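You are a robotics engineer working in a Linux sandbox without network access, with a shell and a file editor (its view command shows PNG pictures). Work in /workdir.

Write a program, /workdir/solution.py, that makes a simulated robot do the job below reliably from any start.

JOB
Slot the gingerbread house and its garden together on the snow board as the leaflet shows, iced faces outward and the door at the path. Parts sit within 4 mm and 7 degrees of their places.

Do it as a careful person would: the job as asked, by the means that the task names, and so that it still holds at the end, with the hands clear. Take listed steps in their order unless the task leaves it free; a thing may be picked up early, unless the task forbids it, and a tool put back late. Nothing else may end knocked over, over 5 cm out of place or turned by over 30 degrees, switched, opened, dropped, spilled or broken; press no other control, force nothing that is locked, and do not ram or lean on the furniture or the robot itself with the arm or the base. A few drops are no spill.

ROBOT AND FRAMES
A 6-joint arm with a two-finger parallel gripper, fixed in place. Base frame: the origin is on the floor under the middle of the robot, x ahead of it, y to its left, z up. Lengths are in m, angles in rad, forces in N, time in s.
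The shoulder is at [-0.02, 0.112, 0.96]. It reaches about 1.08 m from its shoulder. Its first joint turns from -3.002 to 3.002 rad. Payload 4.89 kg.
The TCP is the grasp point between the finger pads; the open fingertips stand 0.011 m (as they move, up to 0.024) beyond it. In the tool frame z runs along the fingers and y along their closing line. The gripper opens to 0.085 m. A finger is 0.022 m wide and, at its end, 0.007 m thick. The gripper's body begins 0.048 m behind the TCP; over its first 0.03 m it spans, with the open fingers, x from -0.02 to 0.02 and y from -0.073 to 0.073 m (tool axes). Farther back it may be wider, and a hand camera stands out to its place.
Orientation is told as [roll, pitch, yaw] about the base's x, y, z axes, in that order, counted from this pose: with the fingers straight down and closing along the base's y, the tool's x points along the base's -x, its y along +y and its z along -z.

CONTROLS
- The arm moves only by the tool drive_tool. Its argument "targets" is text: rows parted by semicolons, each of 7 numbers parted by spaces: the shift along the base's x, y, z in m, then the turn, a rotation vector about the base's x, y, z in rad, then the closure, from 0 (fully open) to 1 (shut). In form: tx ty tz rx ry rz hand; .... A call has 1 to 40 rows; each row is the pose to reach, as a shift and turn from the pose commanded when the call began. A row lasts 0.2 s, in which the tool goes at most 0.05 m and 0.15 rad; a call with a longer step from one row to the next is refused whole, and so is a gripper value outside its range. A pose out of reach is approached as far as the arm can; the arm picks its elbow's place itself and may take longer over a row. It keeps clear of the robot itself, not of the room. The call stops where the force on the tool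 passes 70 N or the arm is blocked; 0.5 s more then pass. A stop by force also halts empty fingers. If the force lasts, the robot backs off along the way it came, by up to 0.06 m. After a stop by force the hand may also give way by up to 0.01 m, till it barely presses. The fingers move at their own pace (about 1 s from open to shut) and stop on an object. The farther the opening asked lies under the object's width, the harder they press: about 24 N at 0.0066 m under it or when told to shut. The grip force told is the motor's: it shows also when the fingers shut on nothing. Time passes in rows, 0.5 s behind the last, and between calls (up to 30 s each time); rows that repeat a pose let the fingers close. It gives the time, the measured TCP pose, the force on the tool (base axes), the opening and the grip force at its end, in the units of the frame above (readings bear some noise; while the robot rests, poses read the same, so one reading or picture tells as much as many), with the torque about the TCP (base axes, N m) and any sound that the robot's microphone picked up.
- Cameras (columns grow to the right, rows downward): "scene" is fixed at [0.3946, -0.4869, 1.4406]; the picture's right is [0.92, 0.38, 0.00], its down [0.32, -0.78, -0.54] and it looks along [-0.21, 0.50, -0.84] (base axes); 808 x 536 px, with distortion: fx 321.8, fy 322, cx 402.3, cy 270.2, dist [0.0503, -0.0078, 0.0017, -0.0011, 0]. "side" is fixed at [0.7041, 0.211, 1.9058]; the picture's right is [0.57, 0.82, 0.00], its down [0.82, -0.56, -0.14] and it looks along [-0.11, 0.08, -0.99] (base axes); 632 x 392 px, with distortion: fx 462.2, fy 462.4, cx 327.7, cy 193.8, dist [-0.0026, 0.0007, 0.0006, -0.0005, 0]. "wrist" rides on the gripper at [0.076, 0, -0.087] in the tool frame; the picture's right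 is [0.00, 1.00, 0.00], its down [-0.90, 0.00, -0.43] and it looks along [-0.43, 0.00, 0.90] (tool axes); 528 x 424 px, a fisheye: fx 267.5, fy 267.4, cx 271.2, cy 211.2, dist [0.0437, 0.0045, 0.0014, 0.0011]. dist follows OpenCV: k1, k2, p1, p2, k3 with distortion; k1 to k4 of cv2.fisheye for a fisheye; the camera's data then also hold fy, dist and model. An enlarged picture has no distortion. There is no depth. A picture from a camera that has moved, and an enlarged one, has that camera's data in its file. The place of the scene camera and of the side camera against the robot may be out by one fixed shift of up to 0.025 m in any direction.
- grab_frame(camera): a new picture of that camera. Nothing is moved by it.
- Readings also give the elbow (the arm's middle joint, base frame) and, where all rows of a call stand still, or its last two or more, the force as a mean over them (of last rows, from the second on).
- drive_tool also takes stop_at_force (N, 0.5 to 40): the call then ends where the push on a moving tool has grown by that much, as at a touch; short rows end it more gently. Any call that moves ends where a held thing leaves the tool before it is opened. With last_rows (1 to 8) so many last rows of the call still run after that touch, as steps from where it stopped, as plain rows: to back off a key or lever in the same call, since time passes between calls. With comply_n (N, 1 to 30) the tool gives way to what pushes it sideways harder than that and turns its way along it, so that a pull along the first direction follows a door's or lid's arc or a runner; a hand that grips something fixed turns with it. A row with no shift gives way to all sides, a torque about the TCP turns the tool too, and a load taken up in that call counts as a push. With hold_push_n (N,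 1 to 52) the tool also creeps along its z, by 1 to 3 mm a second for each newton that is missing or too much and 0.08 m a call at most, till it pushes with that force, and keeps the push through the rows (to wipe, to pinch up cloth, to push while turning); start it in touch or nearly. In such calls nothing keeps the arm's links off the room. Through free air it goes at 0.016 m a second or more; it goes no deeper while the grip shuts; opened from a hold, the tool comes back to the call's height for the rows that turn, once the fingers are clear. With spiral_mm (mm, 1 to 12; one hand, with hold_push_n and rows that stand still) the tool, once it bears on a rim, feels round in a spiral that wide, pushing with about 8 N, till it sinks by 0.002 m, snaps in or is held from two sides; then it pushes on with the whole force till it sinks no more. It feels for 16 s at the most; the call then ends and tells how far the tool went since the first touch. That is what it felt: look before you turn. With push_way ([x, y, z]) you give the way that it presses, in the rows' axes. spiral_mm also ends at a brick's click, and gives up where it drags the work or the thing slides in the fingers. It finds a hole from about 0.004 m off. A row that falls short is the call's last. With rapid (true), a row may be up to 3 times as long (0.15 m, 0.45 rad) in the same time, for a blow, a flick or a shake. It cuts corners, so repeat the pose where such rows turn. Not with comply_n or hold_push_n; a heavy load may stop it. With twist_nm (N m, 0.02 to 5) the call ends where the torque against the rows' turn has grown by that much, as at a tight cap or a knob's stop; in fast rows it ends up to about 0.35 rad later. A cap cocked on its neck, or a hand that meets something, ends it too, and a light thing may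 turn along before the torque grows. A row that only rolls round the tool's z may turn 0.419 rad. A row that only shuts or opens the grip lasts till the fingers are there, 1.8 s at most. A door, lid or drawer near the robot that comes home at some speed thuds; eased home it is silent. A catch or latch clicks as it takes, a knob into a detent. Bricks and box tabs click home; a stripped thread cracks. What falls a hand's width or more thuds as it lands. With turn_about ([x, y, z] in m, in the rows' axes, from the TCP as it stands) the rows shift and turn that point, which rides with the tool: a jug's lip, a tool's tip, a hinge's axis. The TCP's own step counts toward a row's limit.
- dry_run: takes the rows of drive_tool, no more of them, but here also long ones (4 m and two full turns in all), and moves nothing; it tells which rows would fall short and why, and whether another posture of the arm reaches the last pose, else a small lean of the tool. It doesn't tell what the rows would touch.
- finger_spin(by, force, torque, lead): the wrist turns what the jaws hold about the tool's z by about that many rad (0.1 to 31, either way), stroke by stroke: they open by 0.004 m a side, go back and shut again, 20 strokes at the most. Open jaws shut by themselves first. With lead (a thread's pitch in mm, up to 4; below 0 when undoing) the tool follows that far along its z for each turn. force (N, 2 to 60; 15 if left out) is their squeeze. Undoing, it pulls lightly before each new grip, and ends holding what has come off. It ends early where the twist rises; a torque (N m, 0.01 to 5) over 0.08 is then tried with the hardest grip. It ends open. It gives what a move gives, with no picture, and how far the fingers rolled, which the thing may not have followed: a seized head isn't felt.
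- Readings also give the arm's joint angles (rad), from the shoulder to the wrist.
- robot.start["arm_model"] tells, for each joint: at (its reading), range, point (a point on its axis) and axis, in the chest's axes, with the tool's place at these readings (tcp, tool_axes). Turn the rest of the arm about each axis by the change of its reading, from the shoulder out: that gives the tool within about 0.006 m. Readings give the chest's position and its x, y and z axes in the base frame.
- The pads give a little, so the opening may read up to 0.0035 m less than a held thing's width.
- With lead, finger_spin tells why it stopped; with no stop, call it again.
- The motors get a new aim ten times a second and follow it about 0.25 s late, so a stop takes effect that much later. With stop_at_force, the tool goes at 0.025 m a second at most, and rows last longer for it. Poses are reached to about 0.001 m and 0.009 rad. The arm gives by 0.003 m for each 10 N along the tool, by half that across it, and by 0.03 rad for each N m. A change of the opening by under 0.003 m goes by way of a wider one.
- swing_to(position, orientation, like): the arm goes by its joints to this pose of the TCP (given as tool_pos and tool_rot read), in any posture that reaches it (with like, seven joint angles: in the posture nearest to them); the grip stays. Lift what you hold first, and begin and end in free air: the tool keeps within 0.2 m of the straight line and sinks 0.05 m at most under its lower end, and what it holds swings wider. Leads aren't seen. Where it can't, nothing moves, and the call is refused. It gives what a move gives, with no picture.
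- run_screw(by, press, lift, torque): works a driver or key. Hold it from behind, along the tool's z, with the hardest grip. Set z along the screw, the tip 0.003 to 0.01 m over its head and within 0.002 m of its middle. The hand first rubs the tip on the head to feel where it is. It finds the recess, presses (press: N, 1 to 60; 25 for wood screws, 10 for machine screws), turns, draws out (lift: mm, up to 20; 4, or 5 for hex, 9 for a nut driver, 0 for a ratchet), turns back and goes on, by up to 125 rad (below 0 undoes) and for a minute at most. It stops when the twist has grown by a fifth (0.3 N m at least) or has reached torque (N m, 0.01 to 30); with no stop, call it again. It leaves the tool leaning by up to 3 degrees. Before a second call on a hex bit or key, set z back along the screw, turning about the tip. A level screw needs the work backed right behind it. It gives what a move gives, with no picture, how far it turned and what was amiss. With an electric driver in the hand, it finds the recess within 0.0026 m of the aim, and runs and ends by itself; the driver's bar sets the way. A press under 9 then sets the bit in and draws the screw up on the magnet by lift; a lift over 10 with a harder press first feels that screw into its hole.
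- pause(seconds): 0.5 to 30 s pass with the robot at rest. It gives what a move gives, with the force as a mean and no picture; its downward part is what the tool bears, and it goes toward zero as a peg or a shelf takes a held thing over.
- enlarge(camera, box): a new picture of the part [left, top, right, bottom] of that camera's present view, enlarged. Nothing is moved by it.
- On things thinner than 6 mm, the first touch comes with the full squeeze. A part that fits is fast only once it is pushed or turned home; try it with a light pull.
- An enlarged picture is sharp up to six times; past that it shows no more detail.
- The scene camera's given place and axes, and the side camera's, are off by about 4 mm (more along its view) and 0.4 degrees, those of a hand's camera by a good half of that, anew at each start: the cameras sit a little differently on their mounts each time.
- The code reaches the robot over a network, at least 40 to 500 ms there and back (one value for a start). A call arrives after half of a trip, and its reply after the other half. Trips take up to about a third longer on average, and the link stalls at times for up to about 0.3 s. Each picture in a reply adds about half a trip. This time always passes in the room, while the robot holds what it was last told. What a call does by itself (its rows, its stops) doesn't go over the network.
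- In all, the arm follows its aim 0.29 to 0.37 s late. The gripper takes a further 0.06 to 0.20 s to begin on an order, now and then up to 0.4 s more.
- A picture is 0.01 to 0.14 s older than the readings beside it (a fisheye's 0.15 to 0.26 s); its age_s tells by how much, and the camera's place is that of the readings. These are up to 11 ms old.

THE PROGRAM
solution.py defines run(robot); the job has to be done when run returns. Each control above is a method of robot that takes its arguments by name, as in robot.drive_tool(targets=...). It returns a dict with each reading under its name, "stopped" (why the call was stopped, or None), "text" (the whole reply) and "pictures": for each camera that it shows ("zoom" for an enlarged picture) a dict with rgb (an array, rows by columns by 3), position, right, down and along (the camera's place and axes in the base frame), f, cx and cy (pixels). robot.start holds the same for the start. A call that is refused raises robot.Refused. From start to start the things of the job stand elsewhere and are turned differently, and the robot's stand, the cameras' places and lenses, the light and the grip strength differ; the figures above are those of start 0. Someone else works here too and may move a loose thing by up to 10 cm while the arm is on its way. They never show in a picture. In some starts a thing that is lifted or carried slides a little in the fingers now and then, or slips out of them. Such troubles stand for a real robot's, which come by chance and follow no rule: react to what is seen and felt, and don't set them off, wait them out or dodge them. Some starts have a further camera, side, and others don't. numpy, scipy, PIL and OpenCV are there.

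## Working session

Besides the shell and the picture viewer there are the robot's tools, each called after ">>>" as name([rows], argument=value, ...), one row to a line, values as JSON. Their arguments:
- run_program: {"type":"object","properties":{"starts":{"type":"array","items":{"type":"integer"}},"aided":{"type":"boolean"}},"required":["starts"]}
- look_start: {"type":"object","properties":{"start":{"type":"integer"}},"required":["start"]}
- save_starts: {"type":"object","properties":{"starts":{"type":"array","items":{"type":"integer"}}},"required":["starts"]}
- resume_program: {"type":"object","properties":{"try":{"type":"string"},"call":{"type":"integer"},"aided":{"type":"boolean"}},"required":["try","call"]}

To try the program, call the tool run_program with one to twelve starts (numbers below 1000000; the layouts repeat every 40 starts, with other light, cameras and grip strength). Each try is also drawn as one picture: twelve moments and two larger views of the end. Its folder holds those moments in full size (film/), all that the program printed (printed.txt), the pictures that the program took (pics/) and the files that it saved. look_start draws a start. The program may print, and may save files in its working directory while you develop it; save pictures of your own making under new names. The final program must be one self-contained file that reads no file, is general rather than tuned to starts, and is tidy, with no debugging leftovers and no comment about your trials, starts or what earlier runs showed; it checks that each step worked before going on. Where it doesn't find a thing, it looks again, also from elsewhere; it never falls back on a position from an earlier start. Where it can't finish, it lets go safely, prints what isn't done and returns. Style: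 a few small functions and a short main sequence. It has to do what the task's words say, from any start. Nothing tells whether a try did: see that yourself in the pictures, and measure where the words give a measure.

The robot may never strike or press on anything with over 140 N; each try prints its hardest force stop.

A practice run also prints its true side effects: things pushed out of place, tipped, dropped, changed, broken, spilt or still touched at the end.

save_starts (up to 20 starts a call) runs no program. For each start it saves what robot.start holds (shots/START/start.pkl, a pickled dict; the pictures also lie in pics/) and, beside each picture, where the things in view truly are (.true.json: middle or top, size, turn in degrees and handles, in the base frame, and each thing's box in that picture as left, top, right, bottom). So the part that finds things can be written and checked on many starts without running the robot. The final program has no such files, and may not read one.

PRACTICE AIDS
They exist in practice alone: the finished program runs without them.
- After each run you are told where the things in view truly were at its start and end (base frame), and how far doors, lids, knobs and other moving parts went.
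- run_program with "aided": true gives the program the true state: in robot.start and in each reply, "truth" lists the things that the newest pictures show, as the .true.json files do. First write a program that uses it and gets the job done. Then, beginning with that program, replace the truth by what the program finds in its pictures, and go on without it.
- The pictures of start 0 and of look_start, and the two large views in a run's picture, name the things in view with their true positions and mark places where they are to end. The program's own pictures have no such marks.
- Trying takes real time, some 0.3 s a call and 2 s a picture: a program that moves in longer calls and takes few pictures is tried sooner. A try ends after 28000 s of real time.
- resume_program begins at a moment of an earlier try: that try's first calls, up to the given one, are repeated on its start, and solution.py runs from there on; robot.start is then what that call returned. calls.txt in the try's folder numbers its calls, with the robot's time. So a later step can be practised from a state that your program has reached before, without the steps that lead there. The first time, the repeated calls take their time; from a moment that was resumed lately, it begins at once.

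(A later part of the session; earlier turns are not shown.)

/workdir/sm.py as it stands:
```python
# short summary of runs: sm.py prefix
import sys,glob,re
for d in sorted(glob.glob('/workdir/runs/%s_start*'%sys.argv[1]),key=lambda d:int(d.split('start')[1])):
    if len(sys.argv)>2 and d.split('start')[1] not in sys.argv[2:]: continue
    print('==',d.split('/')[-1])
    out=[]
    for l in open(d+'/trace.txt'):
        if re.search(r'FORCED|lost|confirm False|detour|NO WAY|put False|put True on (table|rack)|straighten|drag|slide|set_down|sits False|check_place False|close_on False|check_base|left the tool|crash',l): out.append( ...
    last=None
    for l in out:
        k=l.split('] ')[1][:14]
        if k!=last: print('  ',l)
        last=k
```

>>> run_program(starts=[75,76,78,79,96,111,113,112])

```text
start 75: the program ran to its end; ended at 1174 s after 537 calls; force stops 0; side effects: none; picture: runs/033_start75/film.png
truly, at the start (base frame, m): gingerbread side wall middle [0.747, 0.503, 0.782], turned -84.0 degrees; gingerbread door gable middle [0.797, 0.508, 0.801], turned -84.0 degrees; gingerbread roof panel middle [0.828, 0.705, 0.752], turned 18.0 degrees; gingerbread fence middle [0.648, 0.491, 0.767], turned -84.0 degrees; forked fir half middle [0.698, 0.497, 0.783], turned -84.0 degrees; red lollipop middle [0.57, 0.413, 0.746], turned 153.0 degrees; gingerbread side wall middle [0.8, -0.006, 0.782], turned -87.0 degrees; gingerbread window gable middle [0.85, -0.004, 0.801], turned -87.0 degrees; gingerbread roof panel middle [0.759, -0.196, 0.752], turned 171.0 degrees; gingerbread fence middle [0.7, -0.01, 0.767], turned -87.0 degrees; pointed fir half middle [0.75, -0.008, 0.785], turned -87.0 degrees; red lollipop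 middle [0.576, 0.136, 0.746], turned -161.0 degrees; peppermint stick middle [0.588, -0.018, 0.754], turned -5.0 degrees; wooden rest middle [0.588, -0.018, 0.747], turned -6.0 degrees; biscuit rack middle [0.775, -0.007, 0.748], turned -87.0 degrees
truly, at the end (base frame, m): gingerbread side wall middle [0.774, 0.314, 0.782], turned -180.0 degrees; gingerbread door gable middle [0.727, 0.272, 0.812], turned -90.0 degrees; gingerbread roof panel middle [0.774, 0.316, 0.841], turned 90.0 degrees; gingerbread fence middle [0.658, 0.348, 0.767], turned -90.0 degrees; forked fir half middle [0.73, 0.152, 0.783], turned -90.0 degrees; red lollipop middle [0.658, 0.298, 0.772], turned 151.0 degrees; gingerbread side wall middle [0.774, 0.23, 0.782], turned 0.0 degrees; gingerbread window gable middle [0.821, 0.273, 0.812], turned 90.0 degrees; gingerbread roof panel middle [0.775, 0.228, 0.841], turned -90.0 degrees; gingerbread fence middle [0.658, 0.197, 0.767], turned -90.0 degrees; pointed fir half middle [0.73, 0.152, 0.796], turned 0.0 degrees; red lollipop middle [0.66, 0.245, 0.772], turned -18.0 degrees; peppermint stick middle [0.774, 0.272, 0.874], turned 90.0 degrees; grooved snow board middle [0.74, 0.25, 0.748], turned -90.0 degrees; wooden rest middle [0.588, -0.018, 0.747], turned -6.0 degrees; biscuit rack middle [0.775, -0.007, 0.748], turned -87.0 degrees

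start 76: the program ran to its end; ended at 853 s after 455 calls; force stops 0; side effects: none; picture: runs/033_start76/film.png
truly, at the start (base frame, m): gingerbread side wall middle [0.604, 0.388, 0.782], turned -88.0 degrees; gingerbread door gable middle [0.654, 0.39, 0.801], turned -88.0 degrees; gingerbread roof panel middle [0.71, 0.591, 0.752], turned -125.0 degrees; gingerbread fence middle [0.504, 0.385, 0.767], turned -88.0 degrees; forked fir half middle [0.554, 0.387, 0.783], turned -88.0 degrees; red lollipop middle [0.417, 0.099, 0.746], turned 108.0 degrees; gingerbread side wall middle [0.599, -0.081, 0.782], turned -89.0 degrees; gingerbread window gable middle [0.649, -0.08, 0.801], turned -89.0 degrees; gingerbread roof panel middle [0.647, -0.292, 0.752], turned 78.0 degrees; gingerbread fence middle [0.499, -0.083, 0.767], turned -89.0 degrees; pointed fir half middle [0.549, -0.082, 0.785], turned -89.0 degrees; red lollipop middle [0.792, -0.057, 0.746], turned -159.0 degrees; peppermint stick middle [0.437, -0.255, 0.754], turned -17.0 degrees; biscuit rack middle [0.574, -0.082, 0.748], turned -89.0 degrees; grooved snow board middle [0.59, 0.15, 0.748], turned -90.0 degrees; wooden rest middle [0.437, -0.255, 0.747], turned -18.0 degrees
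truly, at the end (base frame, m): gingerbread side wall middle [0.623, 0.214, 0.782], turned -180.0 degrees; gingerbread door gable middle [0.576, 0.173, 0.812], turned -90.0 degrees; gingerbread roof panel middle [0.624, 0.217, 0.841], turned 90.0 degrees; gingerbread fence middle [0.508, 0.248, 0.767], turned -90.0 degrees; forked fir half middle [0.58, 0.054, 0.783], turned -90.0 degrees; red lollipop middle [0.509, 0.197, 0.773], turned 61.0 degrees; gingerbread side wall middle [0.623, 0.13, 0.782], turned 0.0 degrees; gingerbread window gable middle [0.671, 0.173, 0.812], turned 90.0 degrees; gingerbread roof panel middle [0.623, 0.129, 0.841], turned -90.0 degrees; gingerbread fence middle [0.508, 0.098, 0.767], turned -90.0 degrees; pointed fir half middle [0.579, 0.054, 0.796], turned 0.0 degrees; red lollipop middle [0.509, 0.146, 0.772], turned -179.0 degrees; peppermint stick middle [0.624, 0.173, 0.874], turned -90.0 degrees; grooved snow board middle [0.59, 0.15, 0.748], turned -90.0 degrees; biscuit rack middle [0.574, -0.082, 0.748], turned -89.0 degrees; biscuit rack middle [0.579, 0.388, 0.748], turned -88.0 degrees

start 78: the program ran to its end; ended at 1056 s after 505 calls; force stops 0; side effects: none; picture: runs/033_start78/film.png
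truly, at the start (base frame, m): gingerbread side wall middle [0.668, 0.599, 0.782], turned -83.0 degrees; gingerbread door gable middle [0.718, 0.606, 0.801], turned -83.0 degrees; gingerbread roof panel middle [0.59, 0.796, 0.752], turned -172.0 degrees; gingerbread fence middle [0.569, 0.587, 0.767], turned -83.0 degrees; forked fir half middle [0.618, 0.593, 0.783], turned -83.0 degrees; red lollipop middle [0.484, 0.39, 0.746], turned -82.0 degrees; gingerbread side wall middle [0.65, 0.107, 0.782], turned -90.0 degrees; gingerbread window gable middle [0.7, 0.107, 0.801], turned -90.0 degrees; gingerbread roof panel middle [0.736, -0.06, 0.752], turned 97.0 degrees; gingerbread fence middle [0.55, 0.107, 0.767], turned -90.0 degrees; pointed fir half middle [0.6, 0.107, 0.785], turned -90.0 degrees; red lollipop middle [0.829, 0.17, 0.746], turned -28.0 degrees; peppermint stick middle [0.483, -0.073, 0.754], turned 4.0 degrees; grooved snow board middle [0.64, 0.35, 0.748], turned -90.0 degrees; biscuit rack middle [0.643, 0.596, 0.748], turned -83.0 degrees
truly, at the end (base frame, m): gingerbread side wall middle [0.674, 0.414, 0.782], turned 180.0 degrees; gingerbread door gable middle [0.627, 0.372, 0.812], turned -90.0 degrees; gingerbread roof panel middle [0.674, 0.416, 0.841], turned 90.0 degrees; gingerbread fence middle [0.558, 0.447, 0.767], turned -90.0 degrees; forked fir half middle [0.63, 0.253, 0.783], turned -90.0 degrees; red lollipop middle [0.557, 0.397, 0.772], turned 14.0 degrees; gingerbread side wall middle [0.674, 0.33, 0.782], turned 0.0 degrees; gingerbread window gable middle [0.721, 0.372, 0.812], turned 90.0 degrees; gingerbread roof panel middle [0.674, 0.328, 0.841], turned -90.0 degrees; gingerbread fence middle [0.558, 0.297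, 0.767], turned -90.0 degrees; pointed fir half middle [0.63, 0.254, 0.796], turned -180.0 degrees; red lollipop middle [0.557, 0.346, 0.772], turned 91.0 degrees; peppermint stick middle [0.675, 0.372, 0.874], turned 90.0 degrees; grooved snow board middle [0.64, 0.35, 0.748], turned -90.0 degrees; biscuit rack middle [0.625, 0.107, 0.748], turned -90.0 degrees; biscuit rack middle [0.643, 0.596, 0.748], turned -83.0 degrees

start 79: the program ran to its end; ended at 890 s after 484 calls; force stops 0; side effects: none; picture: runs/033_start79/film.png
truly, at the start (base frame, m): gingerbread side wall middle [0.698, 0.54, 0.782], turned -76.0 degrees; gingerbread door gable middle [0.747, 0.552, 0.801], turned -76.0 degrees; gingerbread roof panel middle [0.726, 0.74, 0.752], turned 43.0 degrees; gingerbread fence middle [0.601, 0.516, 0.767], turned -76.0 degrees; forked fir half middle [0.65, 0.528, 0.783], turned -76.0 degrees; red lollipop middle [0.508, 0.45, 0.746], turned -41.0 degrees; gingerbread side wall middle [0.692, -0.007, 0.782], turned -92.0 degrees; gingerbread window gable middle [0.742, -0.009, 0.801], turned -92.0 degrees; gingerbread roof panel middle [0.735, -0.234, 0.752], turned 119.0 degrees; gingerbread fence middle [0.592, -0.004, 0.767], turned -92.0 degrees; pointed fir half middle [0.642, -0.005, 0.785], turned -92.0 degrees; red lollipop middle [0.472, 0.125, 0.746], turned 90.0 degrees; peppermint stick middle [0.477, -0.106, 0.754], turned 6.0 degrees; grooved snow board middle [0.64, 0.25, 0.748], turned -90.0 degrees; biscuit rack middle [0.674, 0.534, 0.748], turned -76.0 degrees; biscuit rack middle [0.667, -0.006, 0.748], turned -92.0 degrees
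truly, at the end (base frame, m): gingerbread side wall middle [0.674, 0.314, 0.782], turned -180.0 degrees; gingerbread door gable middle [0.626, 0.272, 0.812], turned -90.0 degrees; gingerbread roof panel middle [0.674, 0.316, 0.841], turned 90.0 degrees; gingerbread fence middle [0.558, 0.346, 0.767], turned -90.0 degrees; forked fir half middle [0.63, 0.153, 0.783], turned -90.0 degrees; red lollipop middle [0.557, 0.297, 0.772], turned 15.0 degrees; gingerbread side wall middle [0.673, 0.23, 0.782], turned 0.0 degrees; gingerbread window gable middle [0.721, 0.272, 0.812], turned 90.0 degrees; gingerbread roof panel middle [0.674, 0.228, 0.841], turned -90.0 degrees; gingerbread fence middle [0.558, 0.197, 0.767], turned -90.0 degrees; pointed fir half middle [0.63, 0.153, 0.796], turned -180.0 degrees; red lollipop middle [0.558, 0.246, 0.772], turned 89.0 degrees; peppermint stick middle [0.673, 0.272, 0.874], turned 90.0 degrees; grooved snow board middle [0.64, 0.25, 0.748], turned -90.0 degrees; biscuit rack middle [0.667, -0.006, 0.748], turned -92.0 degrees; wooden rest middle [0.478, -0.106, 0.747], turned 6.0 degrees

start 96: the program ran to its end; ended at 1067 s after 531 calls; force stops 0; side effects: none; picture: runs/033_start96/film.png
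truly, at the start (base frame, m): gingerbread side wall middle [0.574, 0.508, 0.782], turned -85.0 degrees; gingerbread door gable middle [0.624, 0.512, 0.801], turned -85.0 degrees; gingerbread roof panel middle [0.64, 0.688, 0.752], turned 99.0 degrees; gingerbread fence middle [0.475, 0.499, 0.767], turned -85.0 degrees; forked fir half middle [0.524, 0.504, 0.783], turned -85.0 degrees; red lollipop middle [0.463, 0.278, 0.746], turned 95.0 degrees; gingerbread side wall middle [0.713, -0.002, 0.782], turned -79.0 degrees; gingerbread window gable middle [0.762, 0.008, 0.801], turned -79.0 degrees; gingerbread roof panel middle [0.744, -0.211, 0.752], turned 117.0 degrees; gingerbread fence middle [0.615, -0.022, 0.767], turned -79.0 degrees; pointed fir half middle [0.664, -0.012, 0.785], turned -79.0 degrees; red lollipop middle [0.482, 0.062, 0.746], turned -103.0 degrees; peppermint stick middle [0.523, -0.126, 0.754], turned 20.0 degrees; grooved snow board middle [0.64, 0.25, 0.748], turned -90.0 degrees; biscuit rack middle [0.689, -0.007, 0.748], turned -79.0 degrees; wooden rest middle [0.523, -0.126, 0.747], turned 19.0 degrees
truly, at the end (base frame, m): gingerbread side wall middle [0.673, 0.314, 0.782], turned 180.0 degrees; gingerbread door gable middle [0.626, 0.272, 0.812], turned -90.0 degrees; gingerbread roof panel middle [0.672, 0.316, 0.841], turned 90.0 degrees; gingerbread fence middle [0.558, 0.346, 0.767], turned -90.0 degrees; forked fir half middle [0.63, 0.154, 0.783], turned -90.0 degrees; red lollipop middle [0.559, 0.297, 0.772], turned 90.0 degrees; gingerbread side wall middle [0.673, 0.23, 0.782], turned 0.0 degrees; gingerbread window gable middle [0.72, 0.272, 0.812], turned 90.0 degrees; gingerbread roof panel middle [0.673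, 0.228, 0.841], turned -90.0 degrees; gingerbread fence middle [0.558, 0.196, 0.767], turned -90.0 degrees; pointed fir half middle [0.63, 0.154, 0.796], turned 0.0 degrees; red lollipop middle [0.558, 0.246, 0.772], turned 44.0 degrees; peppermint stick middle [0.674, 0.272, 0.874], turned 90.0 degrees; grooved snow board middle [0.64, 0.25, 0.748], turned -90.0 degrees; biscuit rack middle [0.689, -0.007, 0.748], turned -79.0 degrees; wooden rest middle [0.523, -0.126, 0.747], turned 20.0 degrees

start 111: the program ran to its end; ended at 1186 s after 533 calls; force stops 0; side effects: none; picture: runs/033_start111/film.png
truly, at the start (base frame, m): gingerbread side wall middle [0.745, 0.442, 0.782], turned -90.0 degrees; gingerbread door gable middle [0.795, 0.442, 0.801], turned -90.0 degrees; gingerbread roof panel middle [0.858, 0.653, 0.752], turned 7.0 degrees; gingerbread fence middle [0.645, 0.441, 0.767], turned -90.0 degrees; forked fir half middle [0.695, 0.442, 0.783], turned -90.0 degrees; red lollipop middle [0.7, 0.567, 0.746], turned 108.0 degrees; gingerbread side wall middle [0.8, -0.043, 0.782], turned -90.0 degrees; gingerbread window gable middle [0.85, -0.043, 0.801], turned -90.0 degrees; gingerbread roof panel middle [0.911, -0.205, 0.752], turned -94.0 degrees; gingerbread fence middle [0.7, -0.043, 0.767], turned -90.0 degrees; pointed fir half middle [0.75, -0.043, 0.785], turned -90.0 degrees; red lollipop middle [0.946, 0.046, 0.746], turned 101.0 degrees; peppermint stick middle [0.625, -0.197, 0.754], turned 18.0 degrees; wooden rest middle [0.625, -0.197, 0.747], turned 18.0 degrees
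truly, at the end (base frame, m): gingerbread side wall middle [0.824, 0.263, 0.782], turned -180.0 degrees; gingerbread door gable middle [0.777, 0.221, 0.812], turned 90.0 degrees; gingerbread roof panel middle [0.824, 0.265, 0.841], turned 90.0 degrees; gingerbread fence middle [0.708, 0.297, 0.767], turned -90.0 degrees; forked fir half middle [0.78, 0.103, 0.783], turned -90.0 degrees; red lollipop middle [0.708, 0.249, 0.773], turned -146.0 degrees; gingerbread side wall middle [0.823, 0.179, 0.782], turned 0.0 degrees; gingerbread window gable middle [0.87, 0.221, 0.812], turned 90.0 degrees; gingerbread roof panel middle [0.823, 0.177, 0.841], turned -90.0 degrees; gingerbread fence middle [0.708, 0.147, 0.767], turned -90.0 degrees; pointed fir half middle [0.78, 0.103, 0.796], turned 0.0 degrees; red lollipop middle [0.708, 0.196, 0.772], turned -134.0 degrees; peppermint stick middle [0.823, 0.221, 0.874], turned -90.0 degrees; grooved snow board middle [0.79, 0.2, 0.748], turned -90.0 degrees; biscuit rack middle [0.775, -0.043, 0.748], turned -90.0 degrees; biscuit rack middle [0.72, 0.442, 0.748], turned -90.0 degrees

start 113: the program ran to its end; ended at 1221 s after 588 calls; force stops 0; side effects: none; picture: runs/033_start113/film.png
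truly, at the start (base frame, m): gingerbread side wall middle [0.693, 0.434, 0.782], turned -76.0 degrees; gingerbread door gable middle [0.741, 0.446, 0.801], turned -76.0 degrees; gingerbread roof panel middle [0.869, 0.515, 0.752], turned -15.0 degrees; gingerbread fence middle [0.596, 0.41, 0.767], turned -76.0 degrees; forked fir half middle [0.644, 0.422, 0.783], turned -76.0 degrees; red lollipop middle [0.571, 0.251, 0.746], turned -67.0 degrees; gingerbread side wall middle [0.807, -0.121, 0.782], turned -99.0 degrees; gingerbread window gable middle [0.856, -0.129, 0.801], turned -99.0 degrees; gingerbread roof panel middle [0.81, -0.324, 0.752], turned 101.0 degrees; gingerbread fence middle [0.708, -0.104, 0.767], turned -99.0 degrees; pointed fir half middle [0.758, -0.113, 0.785], turned -99.0 degrees; red lollipop middle [0.893, 0.204, 0.746], turned -71.0 degrees; peppermint stick middle [0.636, -0.222, 0.754], turned 6.0 degrees; wooden rest middle [0.636, -0.222, 0.747], turned 6.0 degrees; biscuit rack middle [0.782, -0.117, 0.748], turned -99.0 degrees; grooved snow board middle [0.74, 0.15, 0.748], turned -90.0 degrees
truly, at the end (base frame, m): gingerbread side wall middle [0.774, 0.215, 0.782], turned -180.0 degrees; gingerbread door gable middle [0.726, 0.173, 0.812], turned -91.0 degrees; gingerbread roof panel middle [0.774, 0.217, 0.841], turned 90.0 degrees; gingerbread fence middle [0.658, 0.248, 0.767], turned -90.0 degrees; forked fir half middle [0.73, 0.054, 0.783], turned -90.0 degrees; red lollipop middle [0.659, 0.199, 0.772], turned 61.0 degrees; gingerbread side wall middle [0.773, 0.131, 0.782], turned 0.0 degrees; gingerbread window gable middle [0.82, 0.173, 0.812], turned 90.0 degrees; gingerbread roof panel middle [0.773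, 0.129, 0.841], turned -90.0 degrees; gingerbread fence middle [0.658, 0.096, 0.767], turned 90.0 degrees; pointed fir half middle [0.73, 0.054, 0.796], turned 180.0 degrees; red lollipop middle [0.658, 0.146, 0.772], turned 141.0 degrees; peppermint stick middle [0.774, 0.173, 0.874], turned 91.0 degrees; grooved snow board middle [0.74, 0.15, 0.748], turned -90.0 degrees; biscuit rack middle [0.782, -0.117, 0.748], turned -99.0 degrees; wooden rest middle [0.636, -0.222, 0.747], turned 6.0 degrees

start 112: the program ran to its end; ended at 1005 s after 509 calls; force stops 0; side effects: none; picture: runs/033_start112/film.png
truly, at the start (base frame, m): gingerbread side wall middle [0.74, 0.526, 0.782], turned -94.0 degrees; gingerbread door gable middle [0.789, 0.522, 0.801], turned -94.0 degrees; gingerbread roof panel middle [0.615, 0.739, 0.752], turned 73.0 degrees; gingerbread fence middle [0.64, 0.533, 0.767], turned -94.0 degrees; forked fir half middle [0.69, 0.53, 0.783], turned -94.0 degrees; red lollipop middle [0.559, 0.574, 0.746], turned 124.0 degrees; gingerbread side wall middle [0.646, 0.012, 0.782], turned -87.0 degrees; gingerbread window gable middle [0.696, 0.015, 0.801], turned -87.0 degrees; gingerbread roof panel middle [0.793, -0.228, 0.752], turned 18.0 degrees; gingerbread fence middle [0.546, 0.006, 0.767], turned -87.0 degrees; pointed fir half middle [0.596, 0.009, 0.785], turned -87.0 degrees; red lollipop middle [0.821, 0.042, 0.746], turned 176.0 degrees; peppermint stick middle [0.561, -0.183, 0.754], turned -13.0 degrees; biscuit rack middle [0.621, 0.011, 0.748], turned -87.0 degrees; grooved snow board middle [0.69, 0.25, 0.748], turned -90.0 degrees; wooden rest middle [0.561, -0.183, 0.747], turned -13.0 degrees
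truly, at the end (base frame, m): gingerbread side wall middle [0.723, 0.314, 0.782], turned 180.0 degrees; gingerbread door gable middle [0.676, 0.272, 0.812], turned -90.0 degrees; gingerbread roof panel middle [0.723, 0.316, 0.841], turned 90.0 degrees; gingerbread fence middle [0.608, 0.348, 0.767], turned -90.0 degrees; forked fir half middle [0.68, 0.153, 0.783], turned -90.0 degrees; red lollipop middle [0.608, 0.298, 0.772], turned 120.0 degrees; gingerbread side wall middle [0.723, 0.23, 0.782], turned 0.0 degrees; gingerbread window gable middle [0.771, 0.272, 0.812], turned 90.0 degrees; gingerbread roof panel middle [0.723, 0.228, 0.841], turned -90.0 degrees; gingerbread fence middle [0.608, 0.197, 0.767], turned -90.0 degrees; pointed fir half middle [0.68, 0.153, 0.796], turned 0.0 degrees; red lollipop middle [0.609, 0.245, 0.773], turned 149.0 degrees; peppermint stick middle [0.725, 0.272, 0.874], turned 90.0 degrees; grooved snow board middle [0.69, 0.25, 0.748], turned -90.0 degrees; biscuit rack middle [0.621, 0.011, 0.748], turned -87.0 degrees; biscuit rack middle [0.715, 0.528, 0.748], turned -94.0 degrees
```

```bash
cd /workdir; python sm.py 033 | cut -c1-150; ls runs/033_start111/film
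```

```text
== 033_start75
   [285 t604] drive_tool STOPPED row 6: the held thing left the tool; the commande [] [0.4, 0.3, 0.3]
   [306 t661] lost found pointed fir [750.4  -9.  785.3] yaw 92.6 z-axis [1.   0.05 0.  ] y-axis [-0. -0.  1.]  cpu 10
   [384 t835] drive_tool STOPPED row 14: the held thing left the tool; the command [] [0.3, -0.1, -0.3]
   [401 t899] lost found lollipop [598.6 205.1 749.6] yaw 78.7 z-axis [0.19 0.97 0.16] y-axis [-0.98  0.2  -0.  ]  cpu 42
   [436 t973] sits False [-0.11  3.36  0.51] [-4.7  -0.15  0.  ]
   [448 t999] straighten held thing True
== 033_start76
== 033_start78
   [80 t173] drive_tool STOPPED row 8: the held thing left the tool; the commande [] [-0.5, 0.3, -0.3]
   [101 t236] lost found wall [678.6 323.9 793.4] yaw 121.3 z-axis [ 0.85  0.52 -0.  ] y-axis [-0.  0.  1.]  cpu 14
== 033_start79
   [354 t650] sits False [0.2  3.64 0.39] [-5.13  0.28  0.  ]
   [363 t670] straighten held thing True
== 033_start96
   [186 t367] check_place False moved [3.36 2.66 0.  ] [  0.     0.   179.72]
   [204 t426] lost found roof [ 780.  -260.5  743.1] yaw 116.4 z-axis [0. 0. 1.] y-axis [-0.9  -0.44  0.  ]  cpu 22
   [366 t739] sits False [-1.87  2.4   1.1 ] [-3.39 -2.64 -0.  ]
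   [370 t750] sits False [-2.18  2.37  0.94] [-3.36 -3.08  0.  ]
   [377 t766] straighten held thing True
== 033_start111
   [134 t293] drive_tool STOPPED row 6: the held thing left the tool; the commande [] [-0.1, 0.2, -0.3]
   [155 t356] lost found door gable [794.2 442.2 801.4] yaw 90.4 z-axis [ 1.    0.01 -0.  ] y-axis [0. 0. 1.]  cpu 13
   [303 t668] drive_tool STOPPED row 6: the held thing left the tool; the commande [] [-0.3, -0.6, -0.4]
   [324 t726] lost found pointed fir [749.7 -42.3 785.4] yaw -89.6 z-axis [-1.   -0.01 -0.  ] y-axis [-0. -0.  1.]  cpu 9
   [351 t785] detour lollipop [717.3 572.7 749. ] yaw 18.4: lean 0>1 cpu 1.1
   [372 t838] put True on table
   [398 t892] detour lollipop [965.1  46.1 749.7] yaw -0.4: lean 0>0 cpu 1.2
   [418 t943] put True on table
== 033_start112
   [450 t886] sits False [3.07 1.72 1.03] [-2.44  4.35  0.  ]
   [452 t890] straighten held thing False
   [487 t953] sits False [1.37 3.54 0.19] [-4.97  1.93 -0.  ]
   [503 t993] straighten held thing True
== 033_start113
   [205 t417] drive_tool STOPPED row 10: the held thing left the tool; the command [] [-0.3, 0.8, 1.1]
   [223 t475] lost found roof [ 806.  -324.9  743.8] yaw 100.5 z-axis [-0.   -0.01  1.  ] y-axis [-0.98 -0.18 -0.  ]  cpu 21
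   [388 t802] sits False [-0.61 -3.79  0.12] [ 5.33 -0.87  0.  ]
   [402 t833] straighten held thing True
   [408 t844] detour lollipop [876.  198.4 749.6] yaw -161.0: lean 15>14 cpu 0.9
   [434 t900] put True on table
   [510 t1054] drive_tool STOPPED row 9: the held thing left the tool; the commande [] [0.7, -0.9, 0.1]
   [529 t1104] lost found fence [582.3 130.3 763.1] yaw -146.9 z-axis [-0.55  0.84  0.  ] y-axis [ 0. -0.  1.]  cpu 10
00_0s.png
01_39s.png
02_105s.png
03_134s.png
04_191s.png
05_273s.png
06_400s.png
07_559s.png
08_768s.png
09_904s.png
10_1059s.png
11_1186s.png
```

View /workdir/runs/033_start111/film.png

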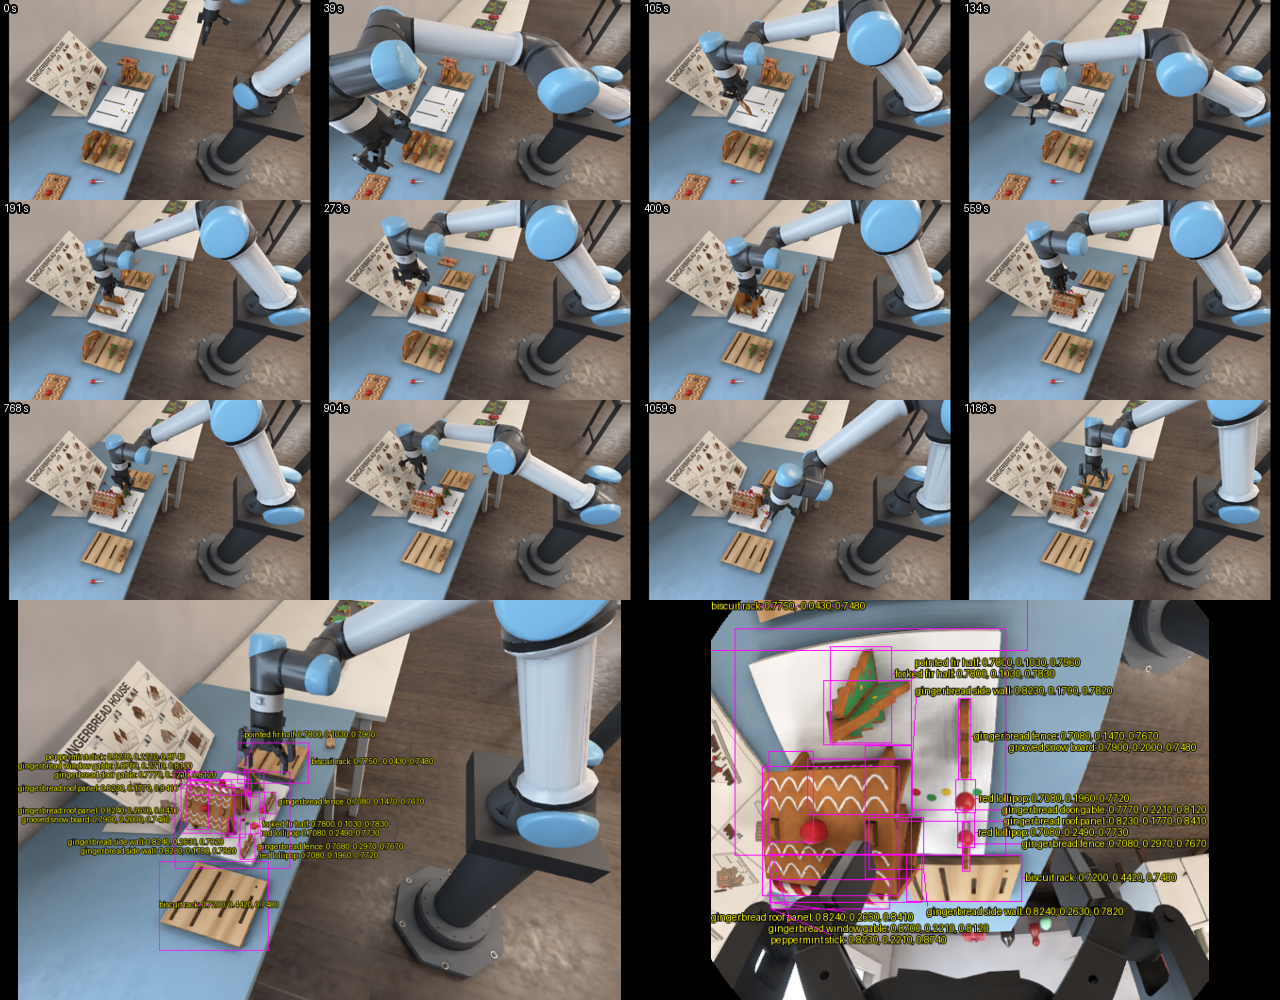

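```bash
cd /workdir; cat src/f_find.py
```

```text
# ---------------------------------------------------------------- finding

Footprint = namedtuple('Footprint', 'colour rings height base least')
FOOTPRINTS = {
    'board': Footprint('snow', np.split(SHAPES['board'][0].start, 8), THICK, np.eye(4), 0.2),
    'rack': Footprint('wood', [box(0, 0, 150, 190)], THICK, np.eye(4), 0.5),
    'leaflet': Footprint('paper', [box(0, 0, 420, 194)], 0, spin(Z, 90) @ STAND, 0.1),
    'roof': Footprint('wood', [box(0, 0, 96, 128)], 7, shift(z=-7), 0.35),
    'stick': Footprint('red', [box(0, 0, 12, 110)], 14, STAND, 0.17),
    'lollipop': Footprint('red', [circle(9)], 9, np.eye(4), 0.35),
}
LYING = (6, 6, 0.3, 0.1, 0.1, 4)


def mean_seen(values, axis=None, unseen=0.0):
    """The mean of what isn't NaN, drawn toward the value for the unseen where little was seen."""
    return (np.nansum(values, axis) + 0.01 * unseen) / (np.sum(~np.isnan(values), axis) + 0.01)


def stencil(rings, yaw, grain):
    """A footprint as weights: what lies just inside its outline counts for it, what lies outside against."""
    margin = np.clip(np.ptp(rings[0], axis=0).min() / 8, 5, 12)
    half = int((norm(rings[0], axis=1).max() + margin) / grain) + 1
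    inside = np.zeros((2 * half + 1,) * 2, np.uint8)
    cv2.fillPoly(inside, [np.int32(16 * (np.dot(ring, spin(Z, -yaw)[:2, :2]) / grain + half)) for ring in rings],
                 1, shift=4)
    depth, gap = (cv2.distanceTransform(mask, cv2.DIST_L2, 3) * grain for mask in (inside, 1 - inside))
    inner, outer = inside * np.where(depth < 2 * margin, 1, 0.3), (gap > 0) & (gap < margin + grain)
    return np.float32(inner / inner.sum() - outer / outer.sum())


def mosaic(colour, views, things, centre, half, grain):
    """A level grid of points round the centre, and the tone there by all views, the nearer counting more."""
    steps = np.arange(-half, half + 1, grain)
    points = centre + np.dstack(np.meshgrid(steps, steps, [0]))
    tones = np.array([view.laid_out(colour, points, things) for view in views])
    weights = np.array([(400 / norm(points - spot(view.camera()), axis=2)) ** 4 for view in views]) * ~np.isnan(tones)
    return points, np.float32((np.nansum(tones * weights, 0) + 0.25e-3) / (weights.sum(0) + 1e-3))


def table_top(views, centre):
    """The outline of the blue table."""
    points, tone = mosaic('table', views, [], centre, 800, 5)
    blue = cv2.morphologyEx(np.uint8(tone > 0.6), cv2.MORPH_OPEN, np.ones((3, 3)))
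    outline = max(cv2.findContours(blue, cv2.RETR_EXTERNAL, cv2.CHAIN_APPROX_SIMPLE)[0], key=cv2.contourArea)
    columns, rows = cv2.approxPolyDP(cv2.convexHull(outline), 1.5, True)[:, 0].T
    return Prism('table', points[rows, columns, :2], (centre[2] - 1000, centre[2] + 1000))


def search(kind, views, things, centre, half, yaws=range(0, 180, 4), within=None):
    """The best match for a footprint on the table round the centre, in what the things don't hide, or None."""
    colour, rings, height, base, least = FOOTPRINTS[kind]
    grain = 2 if kind == 'lollipop' else 3
    points, tone = mosaic(colour, views, things, centre + height * Z, half, grain)
    if within:
        outline = np.int32((within.start - points[0, 0, :2]) / grain)
        tone *= cv2.fillConvexPoly(np.zeros_like(tone), outline, 1)
    best = least, None
    for yaw in yaws if kind != 'lollipop' else [0]:
        _, score, _, (column, row) = cv2.minMaxLoc(cv2.filter2D(tone, -1, stencil(rings, yaw, grain)))
        if score > best[0]:
            best = score, Thing(kind, pose(points[row, column]) @ spin(Z, yaw) @ base)
    return best[1]


def turn_roof(roof, views, things):
    """Turns the roof's frame so that its scallops hang toward +x."""
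    options = [roof.pose, roof.pose @ spin(Z, 180)]
    roof.pose = max(options, key=lambda option: mean_seen(
        [view.colour_at('icing', apply(option, SCALLOPS.points), things) for view in views]))


def examine_lollipop(lollipop, views, things, table=None):
    """Fits the ball, then turns the stick onto the white line in the views; tells how well it then meets them.

    On the snow board the line shows only by its shaded sides. Given a table, the stick has to rest on something.
    """
    ball = Thing('ball', pose(spot(lollipop.pose)))
    fit([ball], views, things, (6, 6, 3 if len(views) > 1 else 0.3, 0, 0, 0), reaches=(6, 3))
    options = np.array([ball.pose @ spin(Z, yaw) @ spin(Y, tilt) for yaw, tilt in grid(range(0, 360, 2), range(0, 160, 3))])
    lines, contrasts = moved(options, grid([0], [0], np.arange(-12, -46, -3))), []
    if table:
        gaps = np.min([thing.distance(lines.reshape(-1, 3), 9) for thing in (table, *things)], 0)
        resting = abs(gaps.reshape(len(lines), -1).min(1) - 1.8) < 1.8
        options, lines = (options[resting], lines[resting]) if resting.any() else (options, lines)
    for view in views:
        across = unit(np.cross(lines[:, :1] - lines[:, 1:2], lines - spot(view.camera())))
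        white, bright = (view.colour_at(colour, lines + np.multiply.outer((0, width, -width), across), things)
                         for colour, width in (('white', 4.5), ('snow', 2.3)))
        contrasts.append(white[0] - white[1:].mean(0) + 2 * (bright[0] - bright[1:].max(0)))
    lollipop.pose = options[np.argmax(mean_seen(contrasts, 0).mean(1))]
    return fit([lollipop], views, things, (2, 2, 2, 4, 4, 0), reaches=(3, 1.5, 1))


def examine(thing, views, things, table):
    """Works out exactly how a roughly found roof, stick or lollipop lies; gives the share of its contour met."""
    others = [other for other in things if other is not thing]
    level = pose(thing.middle())
    if thing.kind == 'lollipop':
        return examine_lollipop(thing, views, others, table).share
    if thing.kind == 'stick':
        return fit([thing], views, others, (6, 6, 3, 0.1, 0.1, 4), level, (6, 3, 1.5, 1)).share
    panel = Thing('panel', thing.pose)
    fit([panel], views, others, LYING, level, (6, 3, 1.5))
    thing.pose = panel.pose
    turn_roof(thing, views, others)
    return fit([thing], views, others, LYING, level, (1.5, 1)).share


def stock(rack, view, things):
    """The rack's plates, all fitted to a view from the front; fir and gable are told apart later."""
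    plates = [Thing(kind, rack.pose @ shift(0, RACK_ROWS[kind.split()[-1]], -SUNK) @ STAND, rack)
              for kind in ('fence', 'pointed fir', 'wall', 'window gable')]
    return plates if fit([rack, *plates], [view], things, LYING, reaches=(10, 6, 3, 1.5, 1)).share > 0.3 else None


def window_in(gable, view, things):
    panes = apply(gable.pose, grid(range(-12, 13, 3), range(22, 46, 3), [4]))
    return mean_seen(view.colour_at('yellow', panes, things))


def fork_in(fir, view, things):
    """How much better the forked outline meets the picture than the pointed one."""
    others = [other for other in things if other is not fir]
    forked, pointed = (fit([Thing(kind, fir.pose)], [view], others, (0.5,) * 6, reaches=(1.5, 1)).share
                       for kind in ('forked fir', 'pointed fir'))
    return forked - pointed


def evidence(view, colour, gaps, things, centre):
    """For each pixel: 1 where the colour shows, gaps in it closed; -1.5 where not; 0 where known things stand."""
    tone = ramp(view.tone(colour) + (view.tone('yellow') if colour == 'biscuit' else 0), 0.1, 0.45)
    size = int(gaps * norm(view.project(centre + np.eye(3)) - view.project(centre), axis=1).max()) | 1
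    tone = cv2.morphologyEx(tone, cv2.MORPH_CLOSE, cv2.getStructuringElement(cv2.MORPH_ELLIPSE, (min(size, 61),) * 2))
    free = view.free.copy()
    for thing in things:
        for solid in thing.solids if thing.kind not in ('board', 'rack') else []:
            corners = np.int32(np.clip(view.project(apply(thing.pose, solid.corners)), -9000, 9000))
            cv2.fillConvexPoly(free, cv2.convexHull(corners), 0)
    return (2.5 * tone - 1.5) * cv2.erode(free, np.ones((5, 5)))


def fallen_poses(thing, views, things, centre, half=200, grain=3):
    """Rough poses in which the thing fills the space round the centre that all views show in its colour."""
    colour, gaps = {'stick': ('red', 16), 'lollipop': ('red', 5)}.get(thing.kind, ('biscuit', 6))
    origin, shape = centre - (half, half, grain), np.array([2 * half, 2 * half, 150]) // grain
    cells = origin + grain * np.indices(shape).reshape(3, -1).T
    votes = np.mean([sample(evidence(view, colour, gaps, things, centre), view.project(cells)) for view in views], 0)
    for other in things:
        votes[other.distance(cells, 0) < -1] = -1.5
    votes[cells[:, 2] < centre[2]] = -1.5
    votes = votes.reshape(shape)
    solid = thing.solids[0]
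    body = grid(*[np.linspace(low + 2, high - 2, int((high - low) ** 0.55)) for low, high in zip(solid.low, solid.high)])
    body = body[solid.distance(body) < -1] - (solid.low + solid.high) / 2
    heap = gaussian_filter(np.maximum(votes - 0.2, 0), thing.radius() / 3 / grain)
    middle = origin + grain * np.array(np.unravel_index(np.argmax(heap), shape))

    def filled(poses):
        index = np.clip(np.int32((moved(poses, body) + middle - origin) / grain + 0.5), 0, shape - 1)
        return votes[index[..., 0], index[..., 1], index[..., 2]].mean(1)

    return [pose(middle) @ best_change(filled, [0.6 * thing.radius()] * 3 + [tilt, tilt, 180], 7, 8000, seed)
            @ pose(-(solid.low + solid.high) / 2) for seed, tilt in enumerate((0, 25, 180, 180))]


def turned_over(thing, axis):
    """The thing's pose after half a turn about one of its axes through its middle."""
    middle = inv(thing.pose) @ pose(thing.middle()) @ pose(turn=turn_of(thing.pose))
    return thing.pose @ middle @ spin(axis, 180) @ inv(middle)


def examine_fallen(thing, views, things, table):
    """Works out exactly how a thing lies that may lie in any way; tells how well it then meets the views."""
    if thing.kind == 'lollipop':
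        return examine_lollipop(thing, views, things, table)
    loose = (4, 4, 4, 5, 5, 0.01 if thing.kind == 'stick' else 5)
    match = fit([thing], views, things, loose, reaches=(8, 5, 3, 1.5, 1))
    if thing.kind == 'stick':
        thing.pose = frame(spot(thing.pose), np.cross(Z, thing.pose[:3, 2]), thing.pose[:3, 2])
    return match


def icing_on(plate, views, things):
    """Above 0 if the plate's icing is on the face where it is believed to be, below 0 if it is on the other."""
    solid, vote = plate.solids[0], 0
    face = grid(*[np.arange(low, high, 1.3) for low, high in zip(solid.low[:2], solid.high)], [0])
    face = face[solid.distance(face) < -3]
    for view in views:
        side = unit(spot(view.camera()) - plate.middle()) @ plate.pose[:3, 2]
        plain = view.colour_at('biscuit', apply(plate.pose, face + np.sign(side) * 4 * Z), things)
        vote += side * abs(side) * np.nansum(0.92 - plain)
    return vote
```

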